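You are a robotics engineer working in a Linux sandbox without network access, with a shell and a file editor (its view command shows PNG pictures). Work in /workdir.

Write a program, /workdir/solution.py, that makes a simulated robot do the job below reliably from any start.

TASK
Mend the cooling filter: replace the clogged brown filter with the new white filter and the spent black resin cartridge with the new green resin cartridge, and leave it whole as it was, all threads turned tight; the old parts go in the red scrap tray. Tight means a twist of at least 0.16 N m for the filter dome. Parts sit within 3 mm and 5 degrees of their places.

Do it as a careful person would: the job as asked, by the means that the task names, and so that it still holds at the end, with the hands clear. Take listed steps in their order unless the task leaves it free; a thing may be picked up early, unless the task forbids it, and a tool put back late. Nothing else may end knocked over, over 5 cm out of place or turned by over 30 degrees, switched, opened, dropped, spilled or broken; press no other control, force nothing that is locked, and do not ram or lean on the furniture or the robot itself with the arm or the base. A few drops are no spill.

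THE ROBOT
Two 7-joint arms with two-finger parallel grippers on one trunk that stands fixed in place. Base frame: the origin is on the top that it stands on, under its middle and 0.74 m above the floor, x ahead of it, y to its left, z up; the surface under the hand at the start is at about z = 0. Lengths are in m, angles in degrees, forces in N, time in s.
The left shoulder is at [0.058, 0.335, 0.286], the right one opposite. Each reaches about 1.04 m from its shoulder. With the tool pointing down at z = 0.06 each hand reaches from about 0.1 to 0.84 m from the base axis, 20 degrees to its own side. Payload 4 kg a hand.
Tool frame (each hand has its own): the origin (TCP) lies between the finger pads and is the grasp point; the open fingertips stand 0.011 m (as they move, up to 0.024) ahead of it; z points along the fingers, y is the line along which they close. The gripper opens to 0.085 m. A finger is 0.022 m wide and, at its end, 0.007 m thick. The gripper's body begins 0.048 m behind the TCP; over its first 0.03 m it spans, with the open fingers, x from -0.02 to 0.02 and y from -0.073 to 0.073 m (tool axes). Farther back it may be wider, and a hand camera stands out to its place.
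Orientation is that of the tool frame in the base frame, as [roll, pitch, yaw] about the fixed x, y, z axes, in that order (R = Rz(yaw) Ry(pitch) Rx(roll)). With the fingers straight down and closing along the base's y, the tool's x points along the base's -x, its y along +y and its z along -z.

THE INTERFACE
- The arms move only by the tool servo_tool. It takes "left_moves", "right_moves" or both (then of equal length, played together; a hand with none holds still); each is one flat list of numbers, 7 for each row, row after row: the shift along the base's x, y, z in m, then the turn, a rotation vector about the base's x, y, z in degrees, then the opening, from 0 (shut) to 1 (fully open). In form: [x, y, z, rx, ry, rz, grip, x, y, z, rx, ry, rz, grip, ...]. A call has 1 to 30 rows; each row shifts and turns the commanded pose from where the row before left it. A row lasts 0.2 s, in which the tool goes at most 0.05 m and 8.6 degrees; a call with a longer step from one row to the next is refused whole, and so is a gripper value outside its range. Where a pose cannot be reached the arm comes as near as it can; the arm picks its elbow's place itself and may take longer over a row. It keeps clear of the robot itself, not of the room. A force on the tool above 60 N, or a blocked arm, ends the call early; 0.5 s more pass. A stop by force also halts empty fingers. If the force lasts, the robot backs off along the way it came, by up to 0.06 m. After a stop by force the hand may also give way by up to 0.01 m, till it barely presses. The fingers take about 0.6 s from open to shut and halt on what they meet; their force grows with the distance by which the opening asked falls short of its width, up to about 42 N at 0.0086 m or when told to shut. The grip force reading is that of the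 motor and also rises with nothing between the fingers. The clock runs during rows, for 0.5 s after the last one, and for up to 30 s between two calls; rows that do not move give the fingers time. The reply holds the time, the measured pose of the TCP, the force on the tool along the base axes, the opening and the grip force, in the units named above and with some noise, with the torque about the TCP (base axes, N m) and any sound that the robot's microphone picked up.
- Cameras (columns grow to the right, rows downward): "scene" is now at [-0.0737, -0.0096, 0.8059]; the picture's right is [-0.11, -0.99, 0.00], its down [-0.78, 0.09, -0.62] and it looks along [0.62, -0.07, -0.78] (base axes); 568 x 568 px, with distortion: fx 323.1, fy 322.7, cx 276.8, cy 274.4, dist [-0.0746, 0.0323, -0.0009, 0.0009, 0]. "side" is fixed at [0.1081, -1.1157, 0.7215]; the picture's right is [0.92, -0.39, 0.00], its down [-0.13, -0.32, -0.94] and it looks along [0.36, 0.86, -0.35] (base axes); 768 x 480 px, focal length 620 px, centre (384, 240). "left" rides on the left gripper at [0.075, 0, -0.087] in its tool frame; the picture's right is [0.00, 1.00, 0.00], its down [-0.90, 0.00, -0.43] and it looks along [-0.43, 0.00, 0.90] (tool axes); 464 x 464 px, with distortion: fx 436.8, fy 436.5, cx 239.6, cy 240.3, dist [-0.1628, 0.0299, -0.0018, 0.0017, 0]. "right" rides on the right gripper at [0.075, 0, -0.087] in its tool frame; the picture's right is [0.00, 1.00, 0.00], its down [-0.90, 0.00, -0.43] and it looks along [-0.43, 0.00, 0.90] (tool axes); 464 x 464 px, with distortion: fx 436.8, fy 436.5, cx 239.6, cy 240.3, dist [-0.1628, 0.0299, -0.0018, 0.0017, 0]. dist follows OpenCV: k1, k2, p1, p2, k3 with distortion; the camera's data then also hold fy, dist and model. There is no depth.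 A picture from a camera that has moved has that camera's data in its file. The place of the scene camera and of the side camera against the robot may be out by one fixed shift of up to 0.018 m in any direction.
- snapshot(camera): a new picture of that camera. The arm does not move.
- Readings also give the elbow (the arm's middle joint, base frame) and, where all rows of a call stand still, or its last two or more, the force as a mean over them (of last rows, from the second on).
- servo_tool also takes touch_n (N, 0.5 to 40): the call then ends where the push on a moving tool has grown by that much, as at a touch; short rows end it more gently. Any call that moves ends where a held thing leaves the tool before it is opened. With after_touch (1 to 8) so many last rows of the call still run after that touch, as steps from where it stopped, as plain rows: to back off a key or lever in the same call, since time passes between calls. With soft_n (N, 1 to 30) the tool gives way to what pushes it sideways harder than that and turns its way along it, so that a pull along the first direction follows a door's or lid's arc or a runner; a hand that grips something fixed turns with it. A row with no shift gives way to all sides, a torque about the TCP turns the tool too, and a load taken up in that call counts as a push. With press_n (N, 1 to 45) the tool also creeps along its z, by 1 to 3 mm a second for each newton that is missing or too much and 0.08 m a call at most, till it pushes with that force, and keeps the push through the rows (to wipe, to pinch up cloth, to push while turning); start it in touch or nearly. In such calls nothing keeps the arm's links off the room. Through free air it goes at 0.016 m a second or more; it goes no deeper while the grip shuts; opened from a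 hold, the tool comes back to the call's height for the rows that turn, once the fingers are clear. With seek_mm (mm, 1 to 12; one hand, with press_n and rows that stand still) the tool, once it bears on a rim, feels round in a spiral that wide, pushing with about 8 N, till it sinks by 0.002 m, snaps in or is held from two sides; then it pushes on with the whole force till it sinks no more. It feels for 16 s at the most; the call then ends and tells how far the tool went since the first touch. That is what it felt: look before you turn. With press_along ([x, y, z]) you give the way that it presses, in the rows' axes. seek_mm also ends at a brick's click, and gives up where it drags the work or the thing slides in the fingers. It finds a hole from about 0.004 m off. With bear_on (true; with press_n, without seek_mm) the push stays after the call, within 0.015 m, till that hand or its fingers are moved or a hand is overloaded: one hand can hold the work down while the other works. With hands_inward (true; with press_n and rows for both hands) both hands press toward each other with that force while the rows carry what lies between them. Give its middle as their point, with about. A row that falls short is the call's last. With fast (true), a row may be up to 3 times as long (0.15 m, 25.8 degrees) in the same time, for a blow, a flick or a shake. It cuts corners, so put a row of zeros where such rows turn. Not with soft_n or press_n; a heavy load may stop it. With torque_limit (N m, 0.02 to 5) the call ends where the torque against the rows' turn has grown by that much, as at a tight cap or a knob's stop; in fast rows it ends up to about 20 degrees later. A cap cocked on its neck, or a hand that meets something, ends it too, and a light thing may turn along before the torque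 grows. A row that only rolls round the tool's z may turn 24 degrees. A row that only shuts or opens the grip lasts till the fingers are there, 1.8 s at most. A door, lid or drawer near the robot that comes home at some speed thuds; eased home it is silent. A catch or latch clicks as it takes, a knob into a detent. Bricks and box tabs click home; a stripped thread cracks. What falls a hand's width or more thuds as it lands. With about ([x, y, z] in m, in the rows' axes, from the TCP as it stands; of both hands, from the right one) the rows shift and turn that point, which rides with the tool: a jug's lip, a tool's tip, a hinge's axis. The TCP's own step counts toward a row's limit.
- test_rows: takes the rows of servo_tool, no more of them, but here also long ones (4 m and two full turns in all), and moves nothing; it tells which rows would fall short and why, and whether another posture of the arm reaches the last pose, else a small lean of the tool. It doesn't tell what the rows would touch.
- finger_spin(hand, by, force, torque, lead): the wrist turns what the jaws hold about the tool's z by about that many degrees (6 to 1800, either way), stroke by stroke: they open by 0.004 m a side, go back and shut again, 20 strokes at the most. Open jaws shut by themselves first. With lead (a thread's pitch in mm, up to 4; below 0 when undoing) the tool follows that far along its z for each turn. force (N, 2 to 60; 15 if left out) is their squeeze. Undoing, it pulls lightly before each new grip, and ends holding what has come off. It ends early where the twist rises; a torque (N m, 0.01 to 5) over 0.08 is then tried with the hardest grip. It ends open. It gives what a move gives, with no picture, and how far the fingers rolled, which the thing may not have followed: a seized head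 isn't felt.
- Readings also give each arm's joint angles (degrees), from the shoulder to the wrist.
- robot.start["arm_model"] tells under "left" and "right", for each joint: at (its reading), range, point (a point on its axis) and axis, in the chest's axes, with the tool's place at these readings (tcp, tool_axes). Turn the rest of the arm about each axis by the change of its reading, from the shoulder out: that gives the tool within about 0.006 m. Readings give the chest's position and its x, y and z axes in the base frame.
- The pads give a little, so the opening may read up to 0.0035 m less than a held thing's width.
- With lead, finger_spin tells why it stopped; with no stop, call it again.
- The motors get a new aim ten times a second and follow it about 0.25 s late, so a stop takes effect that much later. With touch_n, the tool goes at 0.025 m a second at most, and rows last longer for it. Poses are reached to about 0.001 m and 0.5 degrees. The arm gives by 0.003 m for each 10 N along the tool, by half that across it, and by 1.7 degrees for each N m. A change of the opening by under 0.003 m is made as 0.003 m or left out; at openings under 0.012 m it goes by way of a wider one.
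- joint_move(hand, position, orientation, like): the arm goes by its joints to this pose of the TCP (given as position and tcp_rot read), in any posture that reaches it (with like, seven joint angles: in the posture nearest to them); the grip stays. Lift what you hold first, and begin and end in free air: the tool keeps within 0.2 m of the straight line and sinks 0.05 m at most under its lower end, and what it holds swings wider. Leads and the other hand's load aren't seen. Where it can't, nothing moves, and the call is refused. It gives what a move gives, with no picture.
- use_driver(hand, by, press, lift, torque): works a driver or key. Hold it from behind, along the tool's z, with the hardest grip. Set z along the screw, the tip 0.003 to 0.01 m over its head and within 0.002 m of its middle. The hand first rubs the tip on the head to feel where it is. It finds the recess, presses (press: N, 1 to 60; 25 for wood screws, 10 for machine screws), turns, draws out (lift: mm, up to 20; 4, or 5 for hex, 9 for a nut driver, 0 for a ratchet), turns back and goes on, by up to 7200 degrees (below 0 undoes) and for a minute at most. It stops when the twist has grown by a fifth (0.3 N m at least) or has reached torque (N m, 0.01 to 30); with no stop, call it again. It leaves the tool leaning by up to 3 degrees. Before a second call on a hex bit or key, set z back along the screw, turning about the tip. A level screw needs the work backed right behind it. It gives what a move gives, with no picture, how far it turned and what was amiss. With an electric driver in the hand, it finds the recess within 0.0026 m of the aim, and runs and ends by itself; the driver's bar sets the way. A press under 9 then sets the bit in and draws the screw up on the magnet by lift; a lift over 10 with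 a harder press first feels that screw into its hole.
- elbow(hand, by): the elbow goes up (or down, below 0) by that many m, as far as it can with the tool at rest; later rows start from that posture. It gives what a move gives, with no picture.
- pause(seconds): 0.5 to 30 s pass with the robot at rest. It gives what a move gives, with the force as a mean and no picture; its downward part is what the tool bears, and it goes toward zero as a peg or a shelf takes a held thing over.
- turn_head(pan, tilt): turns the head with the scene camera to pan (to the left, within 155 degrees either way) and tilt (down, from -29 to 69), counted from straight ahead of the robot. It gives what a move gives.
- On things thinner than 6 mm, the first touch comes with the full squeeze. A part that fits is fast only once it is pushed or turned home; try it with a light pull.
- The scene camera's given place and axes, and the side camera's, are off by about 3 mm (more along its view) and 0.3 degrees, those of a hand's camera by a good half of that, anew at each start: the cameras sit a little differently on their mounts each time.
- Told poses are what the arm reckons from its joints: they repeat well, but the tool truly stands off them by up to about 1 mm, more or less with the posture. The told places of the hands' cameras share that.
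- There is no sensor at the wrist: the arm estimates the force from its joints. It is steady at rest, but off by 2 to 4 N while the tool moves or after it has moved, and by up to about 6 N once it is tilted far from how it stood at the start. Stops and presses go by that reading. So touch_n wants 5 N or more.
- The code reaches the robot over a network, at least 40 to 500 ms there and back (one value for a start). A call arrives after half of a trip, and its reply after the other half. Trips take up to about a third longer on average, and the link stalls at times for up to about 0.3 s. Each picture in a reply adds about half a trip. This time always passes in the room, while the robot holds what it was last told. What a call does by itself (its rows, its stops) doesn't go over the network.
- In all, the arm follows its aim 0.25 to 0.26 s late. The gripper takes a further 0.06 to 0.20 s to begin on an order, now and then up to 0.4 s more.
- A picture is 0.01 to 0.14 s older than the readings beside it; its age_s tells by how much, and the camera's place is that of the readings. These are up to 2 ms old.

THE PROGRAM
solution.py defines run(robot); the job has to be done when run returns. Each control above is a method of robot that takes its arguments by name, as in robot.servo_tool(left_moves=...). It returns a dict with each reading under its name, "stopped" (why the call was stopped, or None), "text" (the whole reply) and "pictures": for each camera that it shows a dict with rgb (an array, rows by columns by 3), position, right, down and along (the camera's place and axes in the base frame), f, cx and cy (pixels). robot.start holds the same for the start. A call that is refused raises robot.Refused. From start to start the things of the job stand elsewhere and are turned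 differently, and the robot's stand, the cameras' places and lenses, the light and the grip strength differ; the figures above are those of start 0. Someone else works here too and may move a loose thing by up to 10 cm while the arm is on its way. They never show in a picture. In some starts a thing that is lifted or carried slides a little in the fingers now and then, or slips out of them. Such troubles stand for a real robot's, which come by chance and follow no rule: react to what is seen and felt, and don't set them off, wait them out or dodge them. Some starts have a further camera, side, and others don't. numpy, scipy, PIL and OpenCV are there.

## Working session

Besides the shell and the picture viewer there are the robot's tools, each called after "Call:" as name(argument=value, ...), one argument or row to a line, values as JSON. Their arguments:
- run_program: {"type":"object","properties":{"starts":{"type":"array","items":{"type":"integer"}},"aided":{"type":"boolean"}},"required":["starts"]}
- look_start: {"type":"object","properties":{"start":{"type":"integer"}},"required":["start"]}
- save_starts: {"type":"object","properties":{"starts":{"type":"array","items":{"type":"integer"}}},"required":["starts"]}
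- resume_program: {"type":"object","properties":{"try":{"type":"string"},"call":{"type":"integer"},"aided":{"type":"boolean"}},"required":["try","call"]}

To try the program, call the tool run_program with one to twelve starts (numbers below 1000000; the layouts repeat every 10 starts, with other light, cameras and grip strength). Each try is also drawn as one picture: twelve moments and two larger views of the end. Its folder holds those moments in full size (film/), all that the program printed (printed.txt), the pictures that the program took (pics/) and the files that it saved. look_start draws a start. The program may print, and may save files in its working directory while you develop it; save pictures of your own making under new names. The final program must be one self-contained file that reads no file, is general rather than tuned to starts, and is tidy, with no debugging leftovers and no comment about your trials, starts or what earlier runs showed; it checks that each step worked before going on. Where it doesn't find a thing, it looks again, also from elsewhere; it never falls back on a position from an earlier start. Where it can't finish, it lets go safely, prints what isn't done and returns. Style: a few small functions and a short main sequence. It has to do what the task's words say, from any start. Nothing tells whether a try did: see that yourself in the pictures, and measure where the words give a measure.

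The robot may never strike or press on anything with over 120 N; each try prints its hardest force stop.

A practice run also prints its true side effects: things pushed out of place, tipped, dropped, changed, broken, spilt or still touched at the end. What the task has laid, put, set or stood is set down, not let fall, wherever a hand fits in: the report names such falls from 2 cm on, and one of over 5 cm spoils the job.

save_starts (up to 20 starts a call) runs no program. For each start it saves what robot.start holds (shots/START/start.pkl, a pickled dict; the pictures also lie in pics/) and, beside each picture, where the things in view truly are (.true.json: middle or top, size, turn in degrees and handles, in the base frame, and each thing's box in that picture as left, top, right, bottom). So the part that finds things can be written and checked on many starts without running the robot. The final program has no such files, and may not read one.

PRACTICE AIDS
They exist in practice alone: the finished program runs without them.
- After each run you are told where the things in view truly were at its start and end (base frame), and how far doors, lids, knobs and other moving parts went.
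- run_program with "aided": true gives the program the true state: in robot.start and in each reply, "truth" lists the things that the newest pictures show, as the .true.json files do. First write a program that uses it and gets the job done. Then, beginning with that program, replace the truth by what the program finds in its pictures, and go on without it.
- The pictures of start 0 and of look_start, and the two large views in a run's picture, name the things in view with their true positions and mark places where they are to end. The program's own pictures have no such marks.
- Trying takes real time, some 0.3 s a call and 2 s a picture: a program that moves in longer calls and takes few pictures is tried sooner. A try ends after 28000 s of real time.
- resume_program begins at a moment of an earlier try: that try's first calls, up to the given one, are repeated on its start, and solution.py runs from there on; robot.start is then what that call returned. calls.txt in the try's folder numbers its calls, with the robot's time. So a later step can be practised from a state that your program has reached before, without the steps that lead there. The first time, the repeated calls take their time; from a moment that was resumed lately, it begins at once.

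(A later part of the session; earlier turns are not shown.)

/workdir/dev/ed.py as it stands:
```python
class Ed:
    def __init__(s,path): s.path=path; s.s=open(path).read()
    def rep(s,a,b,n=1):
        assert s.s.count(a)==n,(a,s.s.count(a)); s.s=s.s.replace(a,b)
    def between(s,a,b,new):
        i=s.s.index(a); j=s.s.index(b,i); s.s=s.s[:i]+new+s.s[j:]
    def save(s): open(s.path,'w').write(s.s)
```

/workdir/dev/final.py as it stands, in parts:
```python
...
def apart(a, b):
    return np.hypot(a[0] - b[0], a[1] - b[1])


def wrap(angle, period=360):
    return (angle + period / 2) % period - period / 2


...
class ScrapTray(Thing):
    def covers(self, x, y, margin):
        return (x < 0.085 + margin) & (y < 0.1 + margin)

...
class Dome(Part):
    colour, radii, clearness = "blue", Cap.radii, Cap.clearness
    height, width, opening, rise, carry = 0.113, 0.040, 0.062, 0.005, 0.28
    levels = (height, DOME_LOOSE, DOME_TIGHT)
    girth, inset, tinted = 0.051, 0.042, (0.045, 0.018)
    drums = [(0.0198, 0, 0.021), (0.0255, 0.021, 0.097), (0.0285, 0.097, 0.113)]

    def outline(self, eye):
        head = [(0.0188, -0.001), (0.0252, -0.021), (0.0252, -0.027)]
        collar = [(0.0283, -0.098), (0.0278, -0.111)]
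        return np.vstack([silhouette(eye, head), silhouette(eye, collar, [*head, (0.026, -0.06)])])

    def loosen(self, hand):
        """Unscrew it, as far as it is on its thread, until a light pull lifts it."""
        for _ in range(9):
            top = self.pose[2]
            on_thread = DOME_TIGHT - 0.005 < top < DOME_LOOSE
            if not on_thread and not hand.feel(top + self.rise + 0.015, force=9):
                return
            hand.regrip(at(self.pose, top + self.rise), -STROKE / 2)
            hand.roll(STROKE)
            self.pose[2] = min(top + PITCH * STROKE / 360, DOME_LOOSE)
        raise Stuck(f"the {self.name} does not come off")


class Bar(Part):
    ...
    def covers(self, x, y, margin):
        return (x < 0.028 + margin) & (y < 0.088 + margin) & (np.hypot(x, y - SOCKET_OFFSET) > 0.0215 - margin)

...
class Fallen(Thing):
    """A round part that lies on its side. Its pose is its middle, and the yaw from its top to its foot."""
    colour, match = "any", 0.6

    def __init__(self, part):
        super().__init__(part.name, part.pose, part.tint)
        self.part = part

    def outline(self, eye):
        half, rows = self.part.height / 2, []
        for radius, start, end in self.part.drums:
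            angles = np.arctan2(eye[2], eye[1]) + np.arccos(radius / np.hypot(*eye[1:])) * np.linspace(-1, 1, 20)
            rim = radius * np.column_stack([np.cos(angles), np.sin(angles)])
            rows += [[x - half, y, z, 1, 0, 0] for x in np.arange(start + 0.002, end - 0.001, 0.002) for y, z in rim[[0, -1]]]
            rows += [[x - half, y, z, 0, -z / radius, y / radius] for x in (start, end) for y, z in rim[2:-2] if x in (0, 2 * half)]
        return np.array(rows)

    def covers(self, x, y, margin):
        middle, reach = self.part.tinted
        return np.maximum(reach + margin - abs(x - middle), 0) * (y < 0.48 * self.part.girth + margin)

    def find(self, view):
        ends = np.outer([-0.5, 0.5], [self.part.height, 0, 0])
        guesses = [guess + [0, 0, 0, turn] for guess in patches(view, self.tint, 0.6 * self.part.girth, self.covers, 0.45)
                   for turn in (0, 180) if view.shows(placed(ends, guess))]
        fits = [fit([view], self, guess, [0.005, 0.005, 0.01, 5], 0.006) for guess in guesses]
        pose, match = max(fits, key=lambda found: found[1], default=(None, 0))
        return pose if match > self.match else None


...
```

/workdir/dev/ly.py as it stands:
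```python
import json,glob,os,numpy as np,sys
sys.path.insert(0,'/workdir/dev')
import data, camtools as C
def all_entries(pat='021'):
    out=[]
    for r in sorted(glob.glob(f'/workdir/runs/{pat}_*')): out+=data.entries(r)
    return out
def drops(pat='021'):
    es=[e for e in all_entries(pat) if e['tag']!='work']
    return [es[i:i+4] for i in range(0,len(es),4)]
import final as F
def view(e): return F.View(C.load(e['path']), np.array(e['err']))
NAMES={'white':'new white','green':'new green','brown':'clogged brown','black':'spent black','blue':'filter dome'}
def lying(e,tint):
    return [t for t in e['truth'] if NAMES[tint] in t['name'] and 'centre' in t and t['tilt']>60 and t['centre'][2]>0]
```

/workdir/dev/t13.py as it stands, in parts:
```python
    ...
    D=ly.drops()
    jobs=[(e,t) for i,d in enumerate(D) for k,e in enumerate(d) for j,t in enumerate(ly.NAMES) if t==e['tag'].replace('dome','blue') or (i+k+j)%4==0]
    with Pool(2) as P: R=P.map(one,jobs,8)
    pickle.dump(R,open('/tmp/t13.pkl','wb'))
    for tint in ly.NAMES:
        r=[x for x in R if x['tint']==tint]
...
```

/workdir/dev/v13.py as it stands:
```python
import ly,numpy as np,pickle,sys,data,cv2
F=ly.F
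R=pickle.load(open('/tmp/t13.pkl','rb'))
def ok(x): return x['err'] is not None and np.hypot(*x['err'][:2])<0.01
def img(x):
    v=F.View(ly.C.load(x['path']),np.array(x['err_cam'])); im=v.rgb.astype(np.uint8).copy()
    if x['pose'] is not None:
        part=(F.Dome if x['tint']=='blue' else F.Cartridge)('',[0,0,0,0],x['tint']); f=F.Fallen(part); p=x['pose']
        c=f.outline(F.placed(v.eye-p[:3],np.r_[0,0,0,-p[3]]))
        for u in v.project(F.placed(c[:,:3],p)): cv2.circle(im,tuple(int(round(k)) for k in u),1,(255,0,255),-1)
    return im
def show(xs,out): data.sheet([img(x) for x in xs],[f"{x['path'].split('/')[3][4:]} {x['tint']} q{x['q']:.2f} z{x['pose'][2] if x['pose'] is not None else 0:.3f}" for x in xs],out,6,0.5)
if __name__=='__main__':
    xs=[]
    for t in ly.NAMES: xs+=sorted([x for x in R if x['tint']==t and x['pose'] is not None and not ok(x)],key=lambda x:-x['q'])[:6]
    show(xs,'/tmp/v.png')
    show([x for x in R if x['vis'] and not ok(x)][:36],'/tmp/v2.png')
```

View /tmp/v2.png

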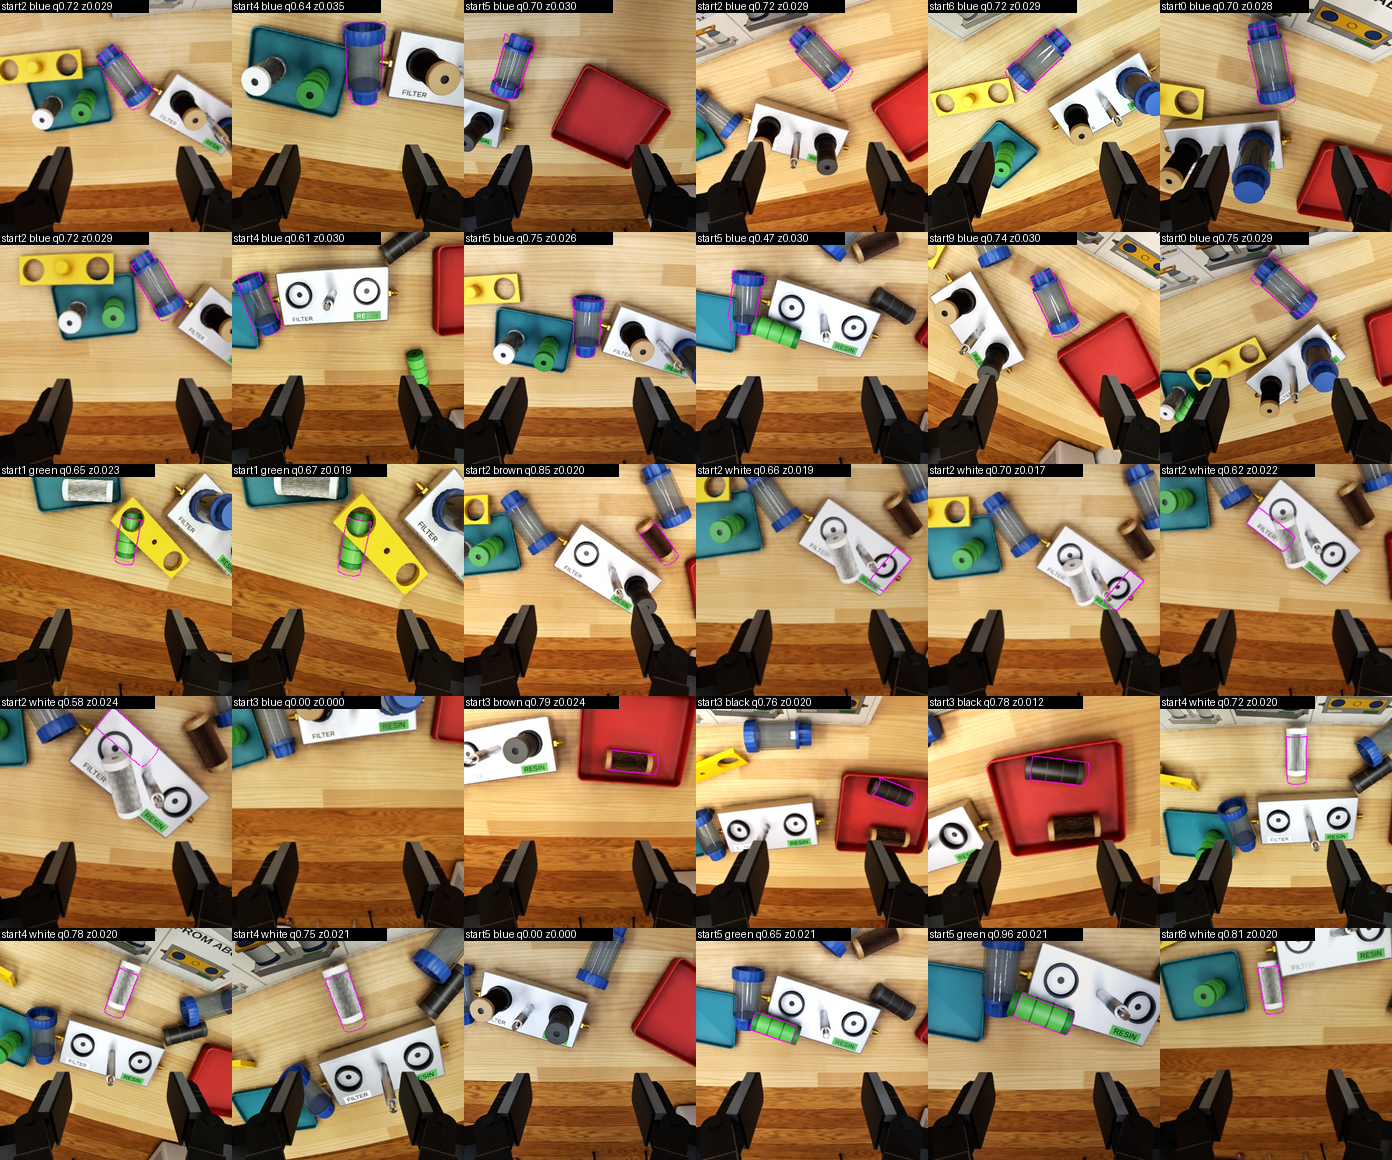

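```bash
cd /workdir/dev && python3 - <<'E'
from ed import Ed
e=Ed('final.py')
e.between('''    colour, match = "any", 0.6

    def __init__(self, part):''','''    def covers(self, x, y, margin):
        middle''','''    match = 0.55

    def __init__(self, part):
        super().__init__(part.name, part.pose, part.tint)
        self.part, self.colour = part, part.colour

    def outline(self, eye):
        half, rows = self.part.height / 2, []
        for radius, start, end in np.array(self.part.drums) - [0, half, half]:
            angles = np.arctan2(eye[2], eye[1]) + np.arccos(radius / np.hypot(*eye[1:])) * np.linspace(-1, 1, 16)
            rim = radius * np.column_stack([np.cos(angles), np.sin(angles)])
            for x in np.arange(start + 0.002, end, 0.0015):
                rows += [[x, *rim[0], -1, 0, 0], [x, *rim[-1], 1, 0, 0]]
            for x in {start, end} & {-half, half}:
                turn = np.sign(x) / radius
                rows += [[x, *np.array([y, z]) * (-1 if eye[0] / x > 1 else 1), 0, z * turn, -y * turn] for y, z in rim[2:-2]]
        return np.array(rows)

''')
e.rep("(0.0255, 0.021, 0.097), (0.0285","(0.0255, 0.021, 0.027), (0.0285")
e.save()
e=Ed('t13.py'); e.rep("or (i+k+j)%4==0]","or (i+k+j)%4==0]\n    if len(sys.argv)>1: jobs=[j for j in jobs if j[1] in sys.argv[1:]]"); e.rep("for tint in ly.NAMES:","for tint in sys.argv[1:] or ly.NAMES:"); e.save()
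E
time OMP_NUM_THREADS=1 OPENCV_FOR_THREADS_NUM=1 python3 t13.py; python3 - <<'E'
import v13,numpy as np
F=v13.F
xs=[]
for x in v13.R:
    if x['tint']=='blue' and v13.ok(x) and x['vis']:
        o=[q for p,q in x['all'] if F.apart(p,x['pose'])<0.02 and abs(F.wrap(p[3]-x['pose'][3]))>90]
        x['m']=x['q']-max(o,default=0); xs.append(x)
xs.sort(key=lambda x:x['m']); print(np.round([x['m'] for x in xs],2))
v13.show(xs[:12]+[x for x in v13.R if x['vis'] and not v13.ok(x)][:18],'/tmp/v2.png')
E
```

```text
white visible 37 found 29 q good [0.65 0.78 0.83 0.88 0.93] false 53 [0.79 0.81 0.82 0.85 0.89 0.89]
   err xy [0.0009 0.0062 0.0069] z [-0.0034 -0.0021 -0.0007  0.0009  0.001 ]
green visible 25 found 20 q good [0.59 0.67 0.78 0.82 0.93] false 22 [0.63 0.63 0.67 0.68 0.69 0.95]
   err xy [0.0027 0.0071 0.009 ] z [-0.026  -0.0103 -0.0035  0.0104  0.0125]
brown visible 26 found 26 q good [0.52 0.65 0.74 0.82 0.89] false 5 [0.26 0.38 0.44 0.47 0.51]
   err xy [0.0019 0.0051 0.0083] z [-0.0037 -0.0028 -0.0014  0.0012  0.006 ]
black visible 22 found 21 q good [0.71 0.71 0.79 0.92 0.96] false 20 [0.49 0.52 0.55 0.57 0.63 0.83]
   err xy [0.0021 0.005  0.0071] z [-0.0133 -0.0091 -0.0049 -0.0024 -0.0006]
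blue visible 67 found 65 q good [0.45 0.45 0.51 0.63 0.79] false 2 [0.17 0.27]
   err xy [0.0014 0.0037 0.0071] z [-0.0164 -0.0057 -0.0024 -0.0003  0.0035]
[0.12 0.13 0.16 0.17 0.18 0.22 0.22 0.25 0.25 0.28 0.29 0.3  0.32 0.32
 0.32 0.33 0.33 0.36 0.37 0.38 0.38 0.39 0.41 0.43 0.43 0.43 0.5  0.52
 0.53 0.54 0.54 0.54 0.55 0.55 0.55 0.55 0.57 0.58 0.59 0.61 0.62 0.63
 0.63 0.63 0.63 0.64 0.64 0.64 0.66 0.66 0.66 0.67 0.67 0.67 0.67 0.67
 0.68 0.68 0.71 0.71 0.72 0.72 0.72 0.72 0.76]
real	1m44.737s
user	3m21.535s
sys	0m3.981s
```

View /tmp/v2.png

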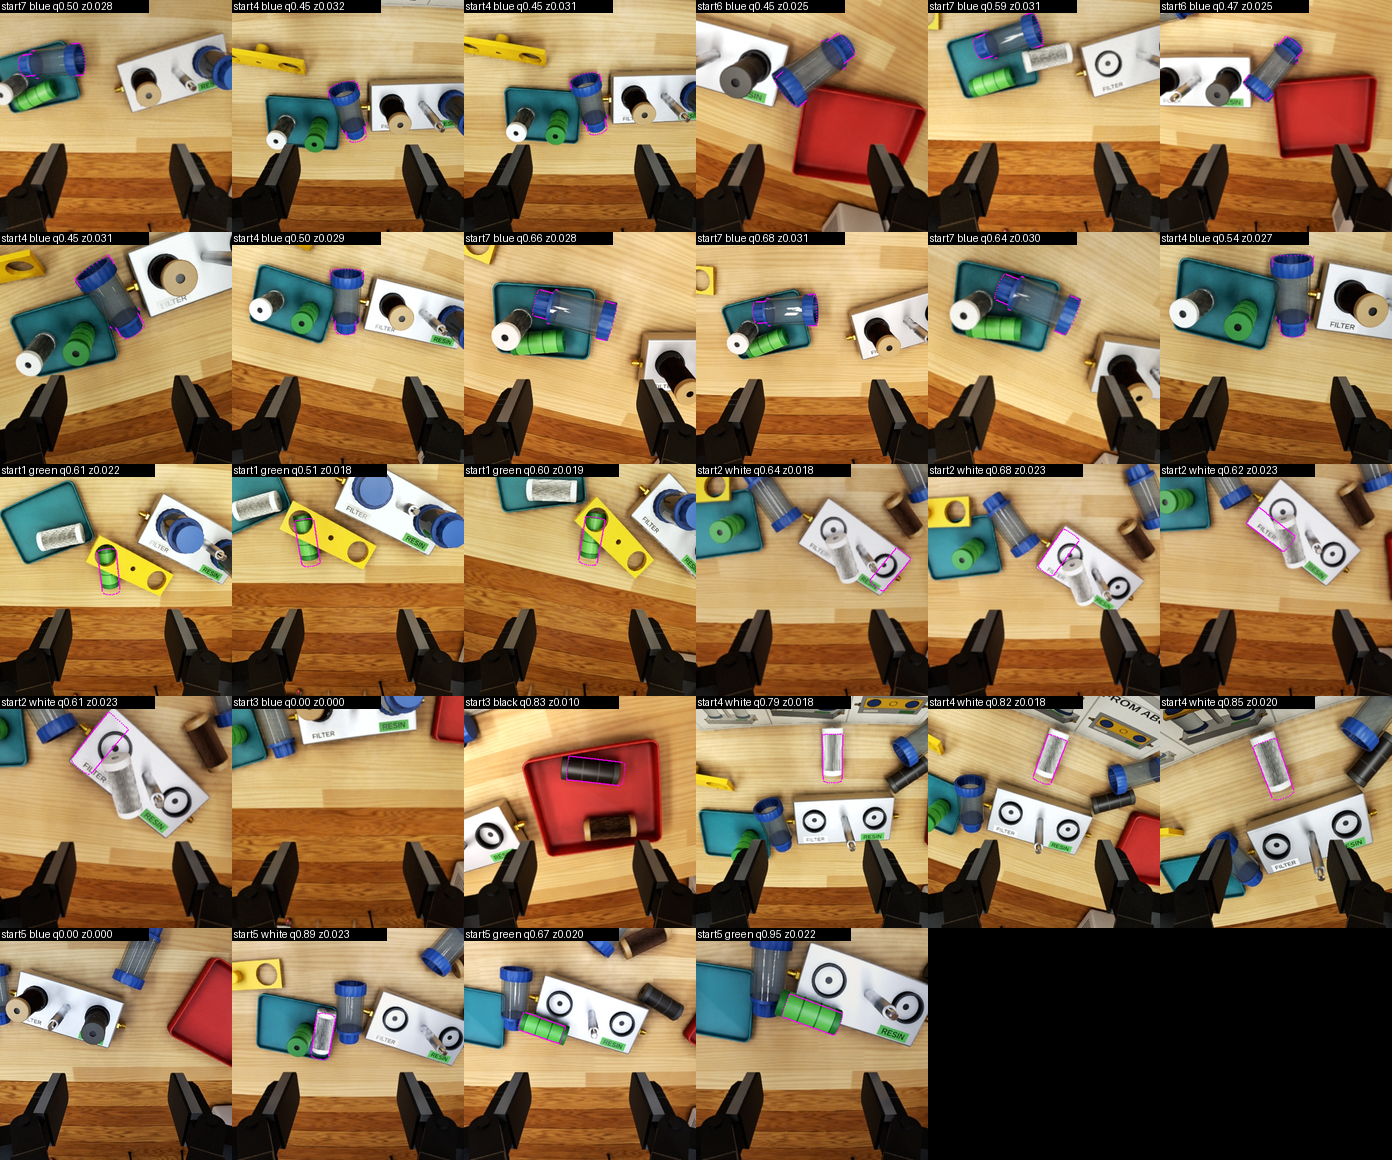

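```bash
cd /workdir/dev && wc -l final.py final_v2.py hook.py && sed -n 1,420p final.py
```

```text
  858 final.py
  811 final_v2.py
   60 hook.py
 1729 total
"""Mend the cooling filter: bar off, domes off, cartridges changed, domes on tight, bar on.

The hand cameras find the parts; touch, twist and sound tell when a part is home.
Lengths are in metres and angles in degrees. A pose is the x, y, z of the middle of a
thing's top, and the yaw of a hand that takes it; a long thing lies across that yaw.
"""
from contextlib import contextmanager, suppress
from functools import partial

import cv2
import numpy as np
from scipy.optimize import least_squares
from scipy.spatial.transform import Rotation as Rot

UP = np.array([0.0, 0.0, 1.0])
STILL = [0.0] * 6
WIDE = 0.085
TRIES = 4
LOOK_HEIGHT = 0.34
LOOKOUTS = [(0, 0), (-0.08, 0), (-0.04, -0.13), (-0.04, 0.13), (0.06, 0)]

# The make of the filter: heights above the table, spacing and thread.
TRAY_FLOOR, TRAY_RIM, BLOCK_TOP = 0.004, 0.035, 0.038
DOME_TIGHT, DOME_LOOSE, BAR_HOME = 0.151, 0.160, 0.165
SOCKET_OFFSET, PITCH, THREAD = 0.06, 0.003, 1080
STROKE = 230


class Stuck(Exception):
    """A step can't be finished."""


class Dropped(Exception):
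    """The held part has left the fingers."""


# ---------------------------------------------------------------- geometry

def heading(yaw):
    angle = np.radians(yaw)
    return np.stack([np.cos(angle), np.sin(angle), 0 * angle], -1)


def at(place, z):
    return np.array([place[0], place[1], z])


def apart(a, b):
    return np.hypot(a[0] - b[0], a[1] - b[1])


def wrap(angle, period=360):
    return (angle + period / 2) % period - period / 2


def attitude(yaw, lean=0.0):
    """The tool's turn: fingers down, camera toward the robot at yaw 0."""
    return Rot.from_euler("ZY", [yaw, lean + 180], degrees=True)


def placed(points, pose):
    return points @ np.array([heading(pose[3]), heading(pose[3] + 90), UP]) + pose[:3]


def circle(radius, z=0.0, y=0.0, count=60):
    """Rows of point and tangent round a disc, or round a hole if the radius is negative."""
    out = heading(np.arange(count) * 360 / count)
    return np.hstack([out * abs(radius) + [0, y, z], np.cross(UP, out) * np.sign(radius)])


def silhouette(eye, rings, hiding=()):
    """The arcs of stacked rings (radius, height) that no other ring covers."""
    arcs = []
    for radius, z in rings:
        arc = circle(radius, z)
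        for other, level in (*rings, *hiding):
            crossing = eye + (arc[:, :3] - eye) * (level - eye[2]) / (z - eye[2])
            arc = arc[np.hypot(crossing[:, 0], crossing[:, 1]) > other - 1e-5]
        arcs.append(arc)
    return np.vstack(arcs)


# ---------------------------------------------------------------- pictures

class View:
    """A picture and its camera, corrected by the error of the camera's mount."""

    def __init__(self, picture, error):
        axes = np.column_stack([picture[key] for key in ("right", "down", "along")])
        self.picture = picture
        self.eye = np.asarray(picture["position"]) + axes @ error[:3]
        self.axes = axes @ Rot.from_rotvec(error[3:]).as_matrix()
        self.rgb = np.asarray(picture["rgb"], np.float32)

    def project(self, points):
        lens = self.picture
        ray = (points - self.eye) @ self.axes
        x, y = np.moveaxis(np.clip(ray[..., :2] / np.maximum(ray[..., 2:], 1e-3), -1, 1), -1, 0)
        k1, k2, p1, p2, k3 = lens.get("dist", np.zeros(5))
        r = x * x + y * y
        scale = 1 + r * (k1 + r * (k2 + r * k3))
        u = x * scale + 2 * p1 * x * y + p2 * (r + 2 * x * x)
        v = y * scale + 2 * p2 * x * y + p1 * (r + 2 * y * y)
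        return np.stack([lens["f"] * u + lens["cx"], lens.get("fy", lens["f"]) * v + lens["cy"]], -1)

    def shows(self, points):
        """Whether they all lie in the part of the picture that the fingers leave free."""
        pixels = self.project(points) / self.rgb.shape[1::-1]
        return np.all((pixels > 0) & (pixels < [1, 0.65]))

    def colour(self, name, blur=0.7):
        """How much each pixel has of that colour; above 0 it counts as that colour."""
        rgb = cv2.GaussianBlur(self.rgb, None, blur)
        r, g, b = np.moveaxis(rgb, -1, 0)
        most, least, scale = rgb.max(2), rgb.min(2), 400 / (r + g + b + 60)
        yellow = scale * (np.minimum(r, g) - b)
        tests = {"any": [rgb], "dark": [-g], "lit blue": [np.maximum(b - r, 0)], "yellow": [yellow - 75],
                 "blue": [scale * (b - np.maximum(r, g)) - 35], "red": [scale * (r - g - abs(g - b)) - 55],
                 "green": [g - 1.25 * np.maximum(r, b)], "brown": [100 - r, r - 1.7 * b, g - 0.4 * r],
                 "white": [least - 90, least - 0.8 * most], "black": [110 - most, least - 0.6 * most + 3],
                 "table": [yellow - 12, 75 - yellow, 125 - scale * (r - b), g - 50]}
        return np.minimum.reduce(tests[name])

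    def plan(self, image, z):
        """The image redrawn from straight above on the level z, a cell to the millimetre."""
        middle = self.eye + self.axes[:, 2] * (z - self.eye[2]) / self.axes[2, 2]
        steps = np.arange(-0.3, 0.3, 0.001)
        grid = np.stack(np.meshgrid(middle[0] + steps, middle[1] + steps, [z], indexing="ij"), -1)[:, :, 0]
        return grid, sample(image, self.project(grid))

    def tint(self, middle):
        """The name of the colour of a round top."""
        r, g, b = np.median(sample(self.rgb, self.project(middle + circle(0.012)[None, :, :3]))[0], 0)
        shades = {"blue": b > 1.3 * max(r, g), "green": g > 1.25 * max(r, b),
                  "brown": r > 1.4 * b and r > 60, "white": min(r, g, b) > 95, "black": max(r, g, b) <= 95}
        return next((name for name, fits in shades.items() if fits), None)


def sample(image, pixels):
    return cv2.remap(image, pixels.astype(np.float32), None, cv2.INTER_LINEAR, borderValue=[np.nan] * 3)


def peaks(score, least):
    return (score == cv2.dilate(score, np.ones((21, 21)))) & (score > least)


def rounds(view, z, near, radii, clearness):
    """The middles of concentric round edges on the level z, the nearest first."""
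    grid, rgb = view.plan(np.log(view.rgb + 25), z)
    gx, gy = np.nan_to_num(np.gradient(cv2.GaussianBlur(rgb, None, 0.8), axis=(0, 1)))
    turn = ((gx + 1j * gy) ** 2).sum(2) / ((gx ** 2 + gy ** 2).sum(2) + 0.002)
    steps = np.arange(-26, 27) / 1000
    spot = steps[:, None] + 1j * steps
    rings = [np.exp(-0.5 * ((abs(spot) - radius) / 0.0007) ** 2) for radius in radii]
    kernel = np.mean([ring / ring.sum() for ring in rings], 0) * np.exp(2j * np.angle(spot))
    score = cv2.filter2D(turn.real, -1, kernel.real) + cv2.filter2D(turn.imag, -1, kernel.imag)
    return sorted(grid[peaks(score, clearness)], key=partial(apart, near))


def patches(view, colour, z, covers, least=0.6):
    """The poses on the level z at which a flat shape covers a colour, the best first."""
    grid, values = view.plan(view.colour(colour, 1), z)
    grid, mask = grid[::2, ::2], np.float32(values > 0)[::2, ::2]
    steps, yaws, scores = np.arange(-72, 73) * 0.002, np.arange(-90, 90, 2), []
    spots = np.stack(np.meshgrid(steps, steps, [0], indexing="ij"), -1)[:, :, 0]
    for yaw in yaws:
        x, y = abs(spots @ heading(yaw)), abs(spots @ heading(yaw + 90))
        inside = covers(x, y, 0)
        border = (covers(x, y, 0.01) > 0) & (inside == 0)
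        scores.append(cv2.filter2D(mask, -1, inside / inside.sum() - border / border.sum(), borderType=cv2.BORDER_CONSTANT))
    score, poses = np.max(scores, 0), np.dstack([grid, yaws[np.argmax(scores, 0)]])
    found = peaks(score, least)
    return list(poses[found][np.argsort(-score[found])])


def edges(view, image, curve, pose, reach):
    """Where edges cross a curve's normals: pixels, normals and strengths, nan off the picture."""
    pixels = view.project(placed(curve[:, :3], pose))
    along = view.project(placed(curve[:, :3] + 1e-4 * curve[:, 3:], pose)) - pixels
    along /= np.linalg.norm(along, axis=1, keepdims=True) + 1e-9
    normal = along[:, ::-1] * [-1, 1]
    steps = np.arange(-reach - 1, reach + 1.1, 0.5)
    lines = pixels[:, None] + steps[:, None] * normal[:, None]
    profile = np.mean([sample(image, lines + side * along[:, None]) for side in (-1, 0, 1)], 0)
    drop = profile[:, :-4] - profile[:, 4:]
    drop = np.nan_to_num(np.linalg.norm(drop, axis=2) if drop.ndim == 3 else drop)
    crests = (drop[:, 1:-1] >= drop[:, :-2]) & (drop[:, 1:-1] > drop[:, 2:])
    merit = crests * np.sqrt(np.maximum(drop[:, 1:-1], 0)) * np.exp(-0.5 * (steps[3:-3] / reach) ** 2)
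    best = merit.argmax(1) + 1
    a, b, c = (drop[np.arange(len(best)), best + k] for k in (-1, 0, 1))
    offset = steps[best + 2] + 0.25 * np.clip((a - c) / np.minimum(a - 2 * b + c, -1e-6), -1, 1)
    shown = ((pixels > 0) & (pixels < image.shape[1::-1])).all(1)
    return pixels + offset[:, None] * normal, normal, np.where(shown, b * (merit.max(1) > 0), np.nan)


def fit(views, shape, guess, slack, capture=0.004):
    """The pose at which a shape's outline lies on edges in all views, and the share that does."""
    images = [view.colour(shape.colour) for view in views]
    pose, slack = np.array(guess, float), np.array(slack, float)
    free = np.flatnonzero(slack)
    widest = max(4, capture * views[-1].picture["f"] / np.linalg.norm(views[-1].eye - pose[:3]))
    for reach in (*np.geomspace(widest, 2.5, 5), 2.5):
        curves = [shape.outline(placed(view.eye - pose[:3], np.r_[0, 0, 0, -pose[3]])) for view in views]
        seen = [edges(*each, pose, reach) for each in zip(views, images, curves)]
        found, normal, strength = map(np.concatenate, zip(*seen))

        def misses(trial):
            pixels = [view.project(placed(curve[:, :3], trial)) for view, curve in zip(views, curves)]
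            return ((np.vstack(pixels) - found) * normal).sum(1)

        for _ in range(4):
            error = misses(pose)
            slope = np.column_stack([misses(pose + 1e-3 * step) - error for step in np.diag(slack)[free]]) / 1e-3
            weight = 0.2 * (strength > 12) / (1 + (4 * error / reach) ** 2) ** 2
            pull = slope.T @ (weight * error) + (pose - guess)[free] / slack[free]
            pose[free] -= slack[free] * np.linalg.solve(slope.T * weight @ slope + np.eye(len(free)), pull)
    hits = np.split((strength > 12) & (abs(misses(pose)) < 1.5), np.cumsum([len(c) for c in curves])[:-1])
    return pose, min(hit.sum() / max(np.isfinite(each[2]).sum(), 20) for hit, each in zip(hits, seen))


# ---------------------------------------------------------------- things

class Thing:
    """Something to look for, with the pose at which it was last seen."""
    levels = ()       # other heights at which its top may be
    yaw_slack = 0     # 0 for round things
    match = 0.5       # the share of its outline that has to show

    def __init__(self, name, pose, tint=None):
        self.name, self.pose, self.tint = name, np.array(pose, float), tint

    def guesses(self, view, z):
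        middles = rounds(view, z, self.pose, self.radii, self.clearness)
        return [np.r_[middle, self.pose[3]] for middle in middles if view.tint(middle) == self.tint]

    def fitted(self, view, guess):
        return fit([view], self, guess, [0.005, 0.005, 0, self.yaw_slack])

    def find(self, view):
        """Its pose in this view, or None. Only close to its old place may it be at another height."""
        guesses = [guess for z in (self.pose[2], *self.levels) for guess in self.guesses(view, z)]
        close = [guess for guess in guesses if apart(guess, self.pose) < 0.05]
        for guess in close + [guess for guess in guesses if abs(guess[2] - self.pose[2]) < 0.001]:
            pose, match = self.fitted(view, guess)
            if match > self.match:
                return pose
        return None


class Cap(Thing):
    """The top of a screwed-down dome."""
    colour, radii, clearness, match = "lit blue", [0.0185], 0.45, 0.3

    def outline(self, eye):
        return circle(0.0185)


class Block(Thing):
    """The filter block, known by its two caps."""
    colour = Cap.colour
    yaw_slack = 5

    def outline(self, eye):
        return np.vstack([circle(0.0185, y=side * SOCKET_OFFSET) for side in (-1, 1)])

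    def guesses(self, view, z):
        caps = [m for m in rounds(view, z, self.pose, Cap.radii, Cap.clearness) if view.tint(m) == "blue"]
        pairs = [np.r_[(a + b) / 2, np.degrees(np.arctan2(a[0] - b[0], b[1] - a[1]))] for a in caps for b in caps
                 if b[1] > a[1] and abs(apart(a, b) - 2 * SOCKET_OFFSET) < 0.008]
        return sorted(pairs, key=lambda pair: self.fitted(view, pair)[1])[-1:]

    def socket(self, side, z):
        """The pose above the left (1) or right (-1) socket, for a hand of that side."""
        return np.r_[at(placed(np.array([0, side * SOCKET_OFFSET, 0]), self.pose), z), self.pose[3] + side * 45]


class Socket(Thing):
    """An empty threaded neck."""
    colour = "dark"

    def outline(self, eye):
        return np.vstack([silhouette(eye, [(0.0228, 0.011), (0.0228, 0)]), circle(0.005, count=20)])

    def guesses(self, view, z):
        middles = rounds(view, z + 0.006, self.pose, [0.0235, 0.0187, 0.005], 0.7)
        return [np.r_[at(middle, z), self.pose[3]] for middle in middles]


class ScrapTray(Thing):
    def covers(self, x, y, margin):
        return (x < 0.085 + margin) & (y < 0.1 + margin)

    def find(self, view):
        return next(iter(patches(view, "red", TRAY_RIM, self.covers)), None)


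class Part(Thing):
    """A thing to handle. Each kind gives its height, its width in the fingers, their opening
    on the way there, the TCP's rise over its top, and the TCP's height for carrying it."""
    span = 0          # how far it stretches to each side beyond a round part

    def loosen(self, hand):
        """Pull it gently until it comes up."""
        start = hand.pos
        for _ in range(8):
            hand.go(hand.aim + 0.004 * UP, step=0.002, rest=2)
            if hand.pos[2] > start[2] + 0.007:
                return
        hand.go(start, step=0.005)
        raise Stuck(f"the {self.name} does not come off")


class Cartridge(Part):
    colour, radii, clearness, match = "any", [0.0186, 0.005], 0.5, 0.45
    height, width, opening, rise, carry = 0.085, 0.037, 0.058, -0.005, 0.25
    levels = (height + TRAY_FLOOR, height + BLOCK_TOP, height + BLOCK_TOP + 0.011)
    girth, inset, tinted, drums = 0.037, 0.012, (0, 0.055), [(0.0183, 0, 0.085)]

    def outline(self, eye):
        return np.vstack([circle(0.0186, -0.001), circle(0.005, -0.001, count=20)])


class Dome(Part):
    colour, radii, clearness = "blue", Cap.radii, Cap.clearness
    height, width, opening, rise, carry = 0.113, 0.040, 0.062, 0.005, 0.28
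    levels = (height, DOME_LOOSE, DOME_TIGHT)
    girth, inset, tinted = 0.051, 0.042, (0.045, 0.018)
    drums = [(0.0198, 0, 0.021), (0.0255, 0.021, 0.027), (0.0285, 0.097, 0.113)]

    def outline(self, eye):
        head = [(0.0188, -0.001), (0.0252, -0.021), (0.0252, -0.027)]
        collar = [(0.0283, -0.098), (0.0278, -0.111)]
        return np.vstack([silhouette(eye, head), silhouette(eye, collar, [*head, (0.026, -0.06)])])

    def loosen(self, hand):
        """Unscrew it, as far as it is on its thread, until a light pull lifts it."""
        for _ in range(9):
            top = self.pose[2]
            on_thread = DOME_TIGHT - 0.005 < top < DOME_LOOSE
            if not on_thread and not hand.feel(top + self.rise + 0.015, force=9):
                return
            hand.regrip(at(self.pose, top + self.rise), -STROKE / 2)
            hand.roll(STROKE)
            self.pose[2] = min(top + PITCH * STROKE / 360, DOME_LOOSE)
        raise Stuck(f"the {self.name} does not come off")


class Bar(Part):
    colour, yaw_slack, match = "yellow", 10, 0.3
    height, width, opening, rise, carry, span = 0.034, 0.024, 0.043, 0.001, 0.24, 0.06
    levels = (height, BAR_HOME, BAR_HOME + 0.02)

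    def outline(self, eye):
        sides = [[-s * 0.027, s * y, 0, 0, -s, 0] for s in (-1, 1) for y in np.linspace(-0.084, 0.084, 40)]
        ends = [[x, s * 0.088, 0, -s, 0, 0] for s in (-1, 1) for x in np.linspace(-0.022, 0.022, 12)]
        curve = np.vstack([sides, ends, *(circle(-0.0215, y=s * SOCKET_OFFSET) for s in (-1, 1))])
        facing = ((eye - curve[:, :3]) * np.cross(curve[:, 3:], UP)).sum(1)
        curve[:, 2] = np.where(facing > 0, -0.034, -0.024)
        return curve[(facing < -0.03) | (np.arange(len(curve)) < len(sides + ends))]

    def covers(self, x, y, margin):
        return (x < 0.028 + margin) & (y < 0.088 + margin) & (np.hypot(x, y - SOCKET_OFFSET) > 0.0215 - margin)

    def guesses(self, view, z):
        return [pose + [0, 0, 0.024, 0] for pose in patches(view, "yellow", z - 0.024, self.covers)]


class Fallen(Thing):
    """A round part that lies on its side. Its pose is its middle, and the yaw from its top to its foot."""
    match = 0.55

    def __init__(self, part):
        super().__init__(part.name, part.pose, part.tint)
        self.part, self.colour = part, part.colour

    def outline(self, eye):
        half, rows = self.part.height / 2, []
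        for radius, start, end in np.array(self.part.drums) - [0, half, half]:
            angles = np.arctan2(eye[2], eye[1]) + np.arccos(radius / np.hypot(*eye[1:])) * np.linspace(-1, 1, 16)
            rim = radius * np.column_stack([np.cos(angles), np.sin(angles)])
            for x in np.arange(start + 0.002, end, 0.0015):
                rows += [[x, *rim[0], -1, 0, 0], [x, *rim[-1], 1, 0, 0]]
            for x in {start, end} & {-half, half}:
                turn = np.sign(x) / radius
                rows += [[x, *np.array([y, z]) * (-1 if eye[0] / x > 1 else 1), 0, z * turn, -y * turn] for y, z in rim[2:-2]]
        return np.array(rows)

    def covers(self, x, y, margin):
        middle, reach = self.part.tinted
        return np.maximum(reach + margin - abs(x - middle), 0) * (y < 0.48 * self.part.girth + margin)

    def find(self, view):
        ends = np.outer([-0.5, 0.5], [self.part.height, 0, 0])
        guesses = [guess + [0, 0, 0, turn] for guess in patches(view, self.tint, 0.6 * self.part.girth, self.covers, 0.45)
                   for turn in (0, 180) if view.shows(placed(ends, guess))]
        fits = [fit([view], self, guess, [0.005, 0.005, 0.01, 5], 0.006) for guess in guesses]
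        pose, match = max(fits, key=lambda found: found[1], default=(None, 0))
        return pose if match > self.match else None


# ---------------------------------------------------------------- arms

class Hand:
    """One arm: its readings, its commanded pose (aim, yaw, lean) and the part it holds."""

    def __init__(self, robot, name):
        self.robot, self.name, self.side = robot, name, 1 if name == "left" else -1
        self.grip, self.load, self.mount_error = WIDE, None, np.zeros(6)
        self.read(robot.start)
        self.anchor()

    def read(self, reply):
        self.pos = np.array(reply[f"{self.name}_position"], float)
        self.rot = Rot.from_euler("xyz", reply[f"{self.name}_tcp_rot"], degrees=True)
        self.opening = reply[f"{self.name}_opening"]
        self.wrist = reply[f"{self.name}_joint angles"][6]
        self.text = reply.get("text", "")

    def anchor(self):
        """Take the measured pose for the commanded one. The wrist joint tells the yaw's whole turns."""
```

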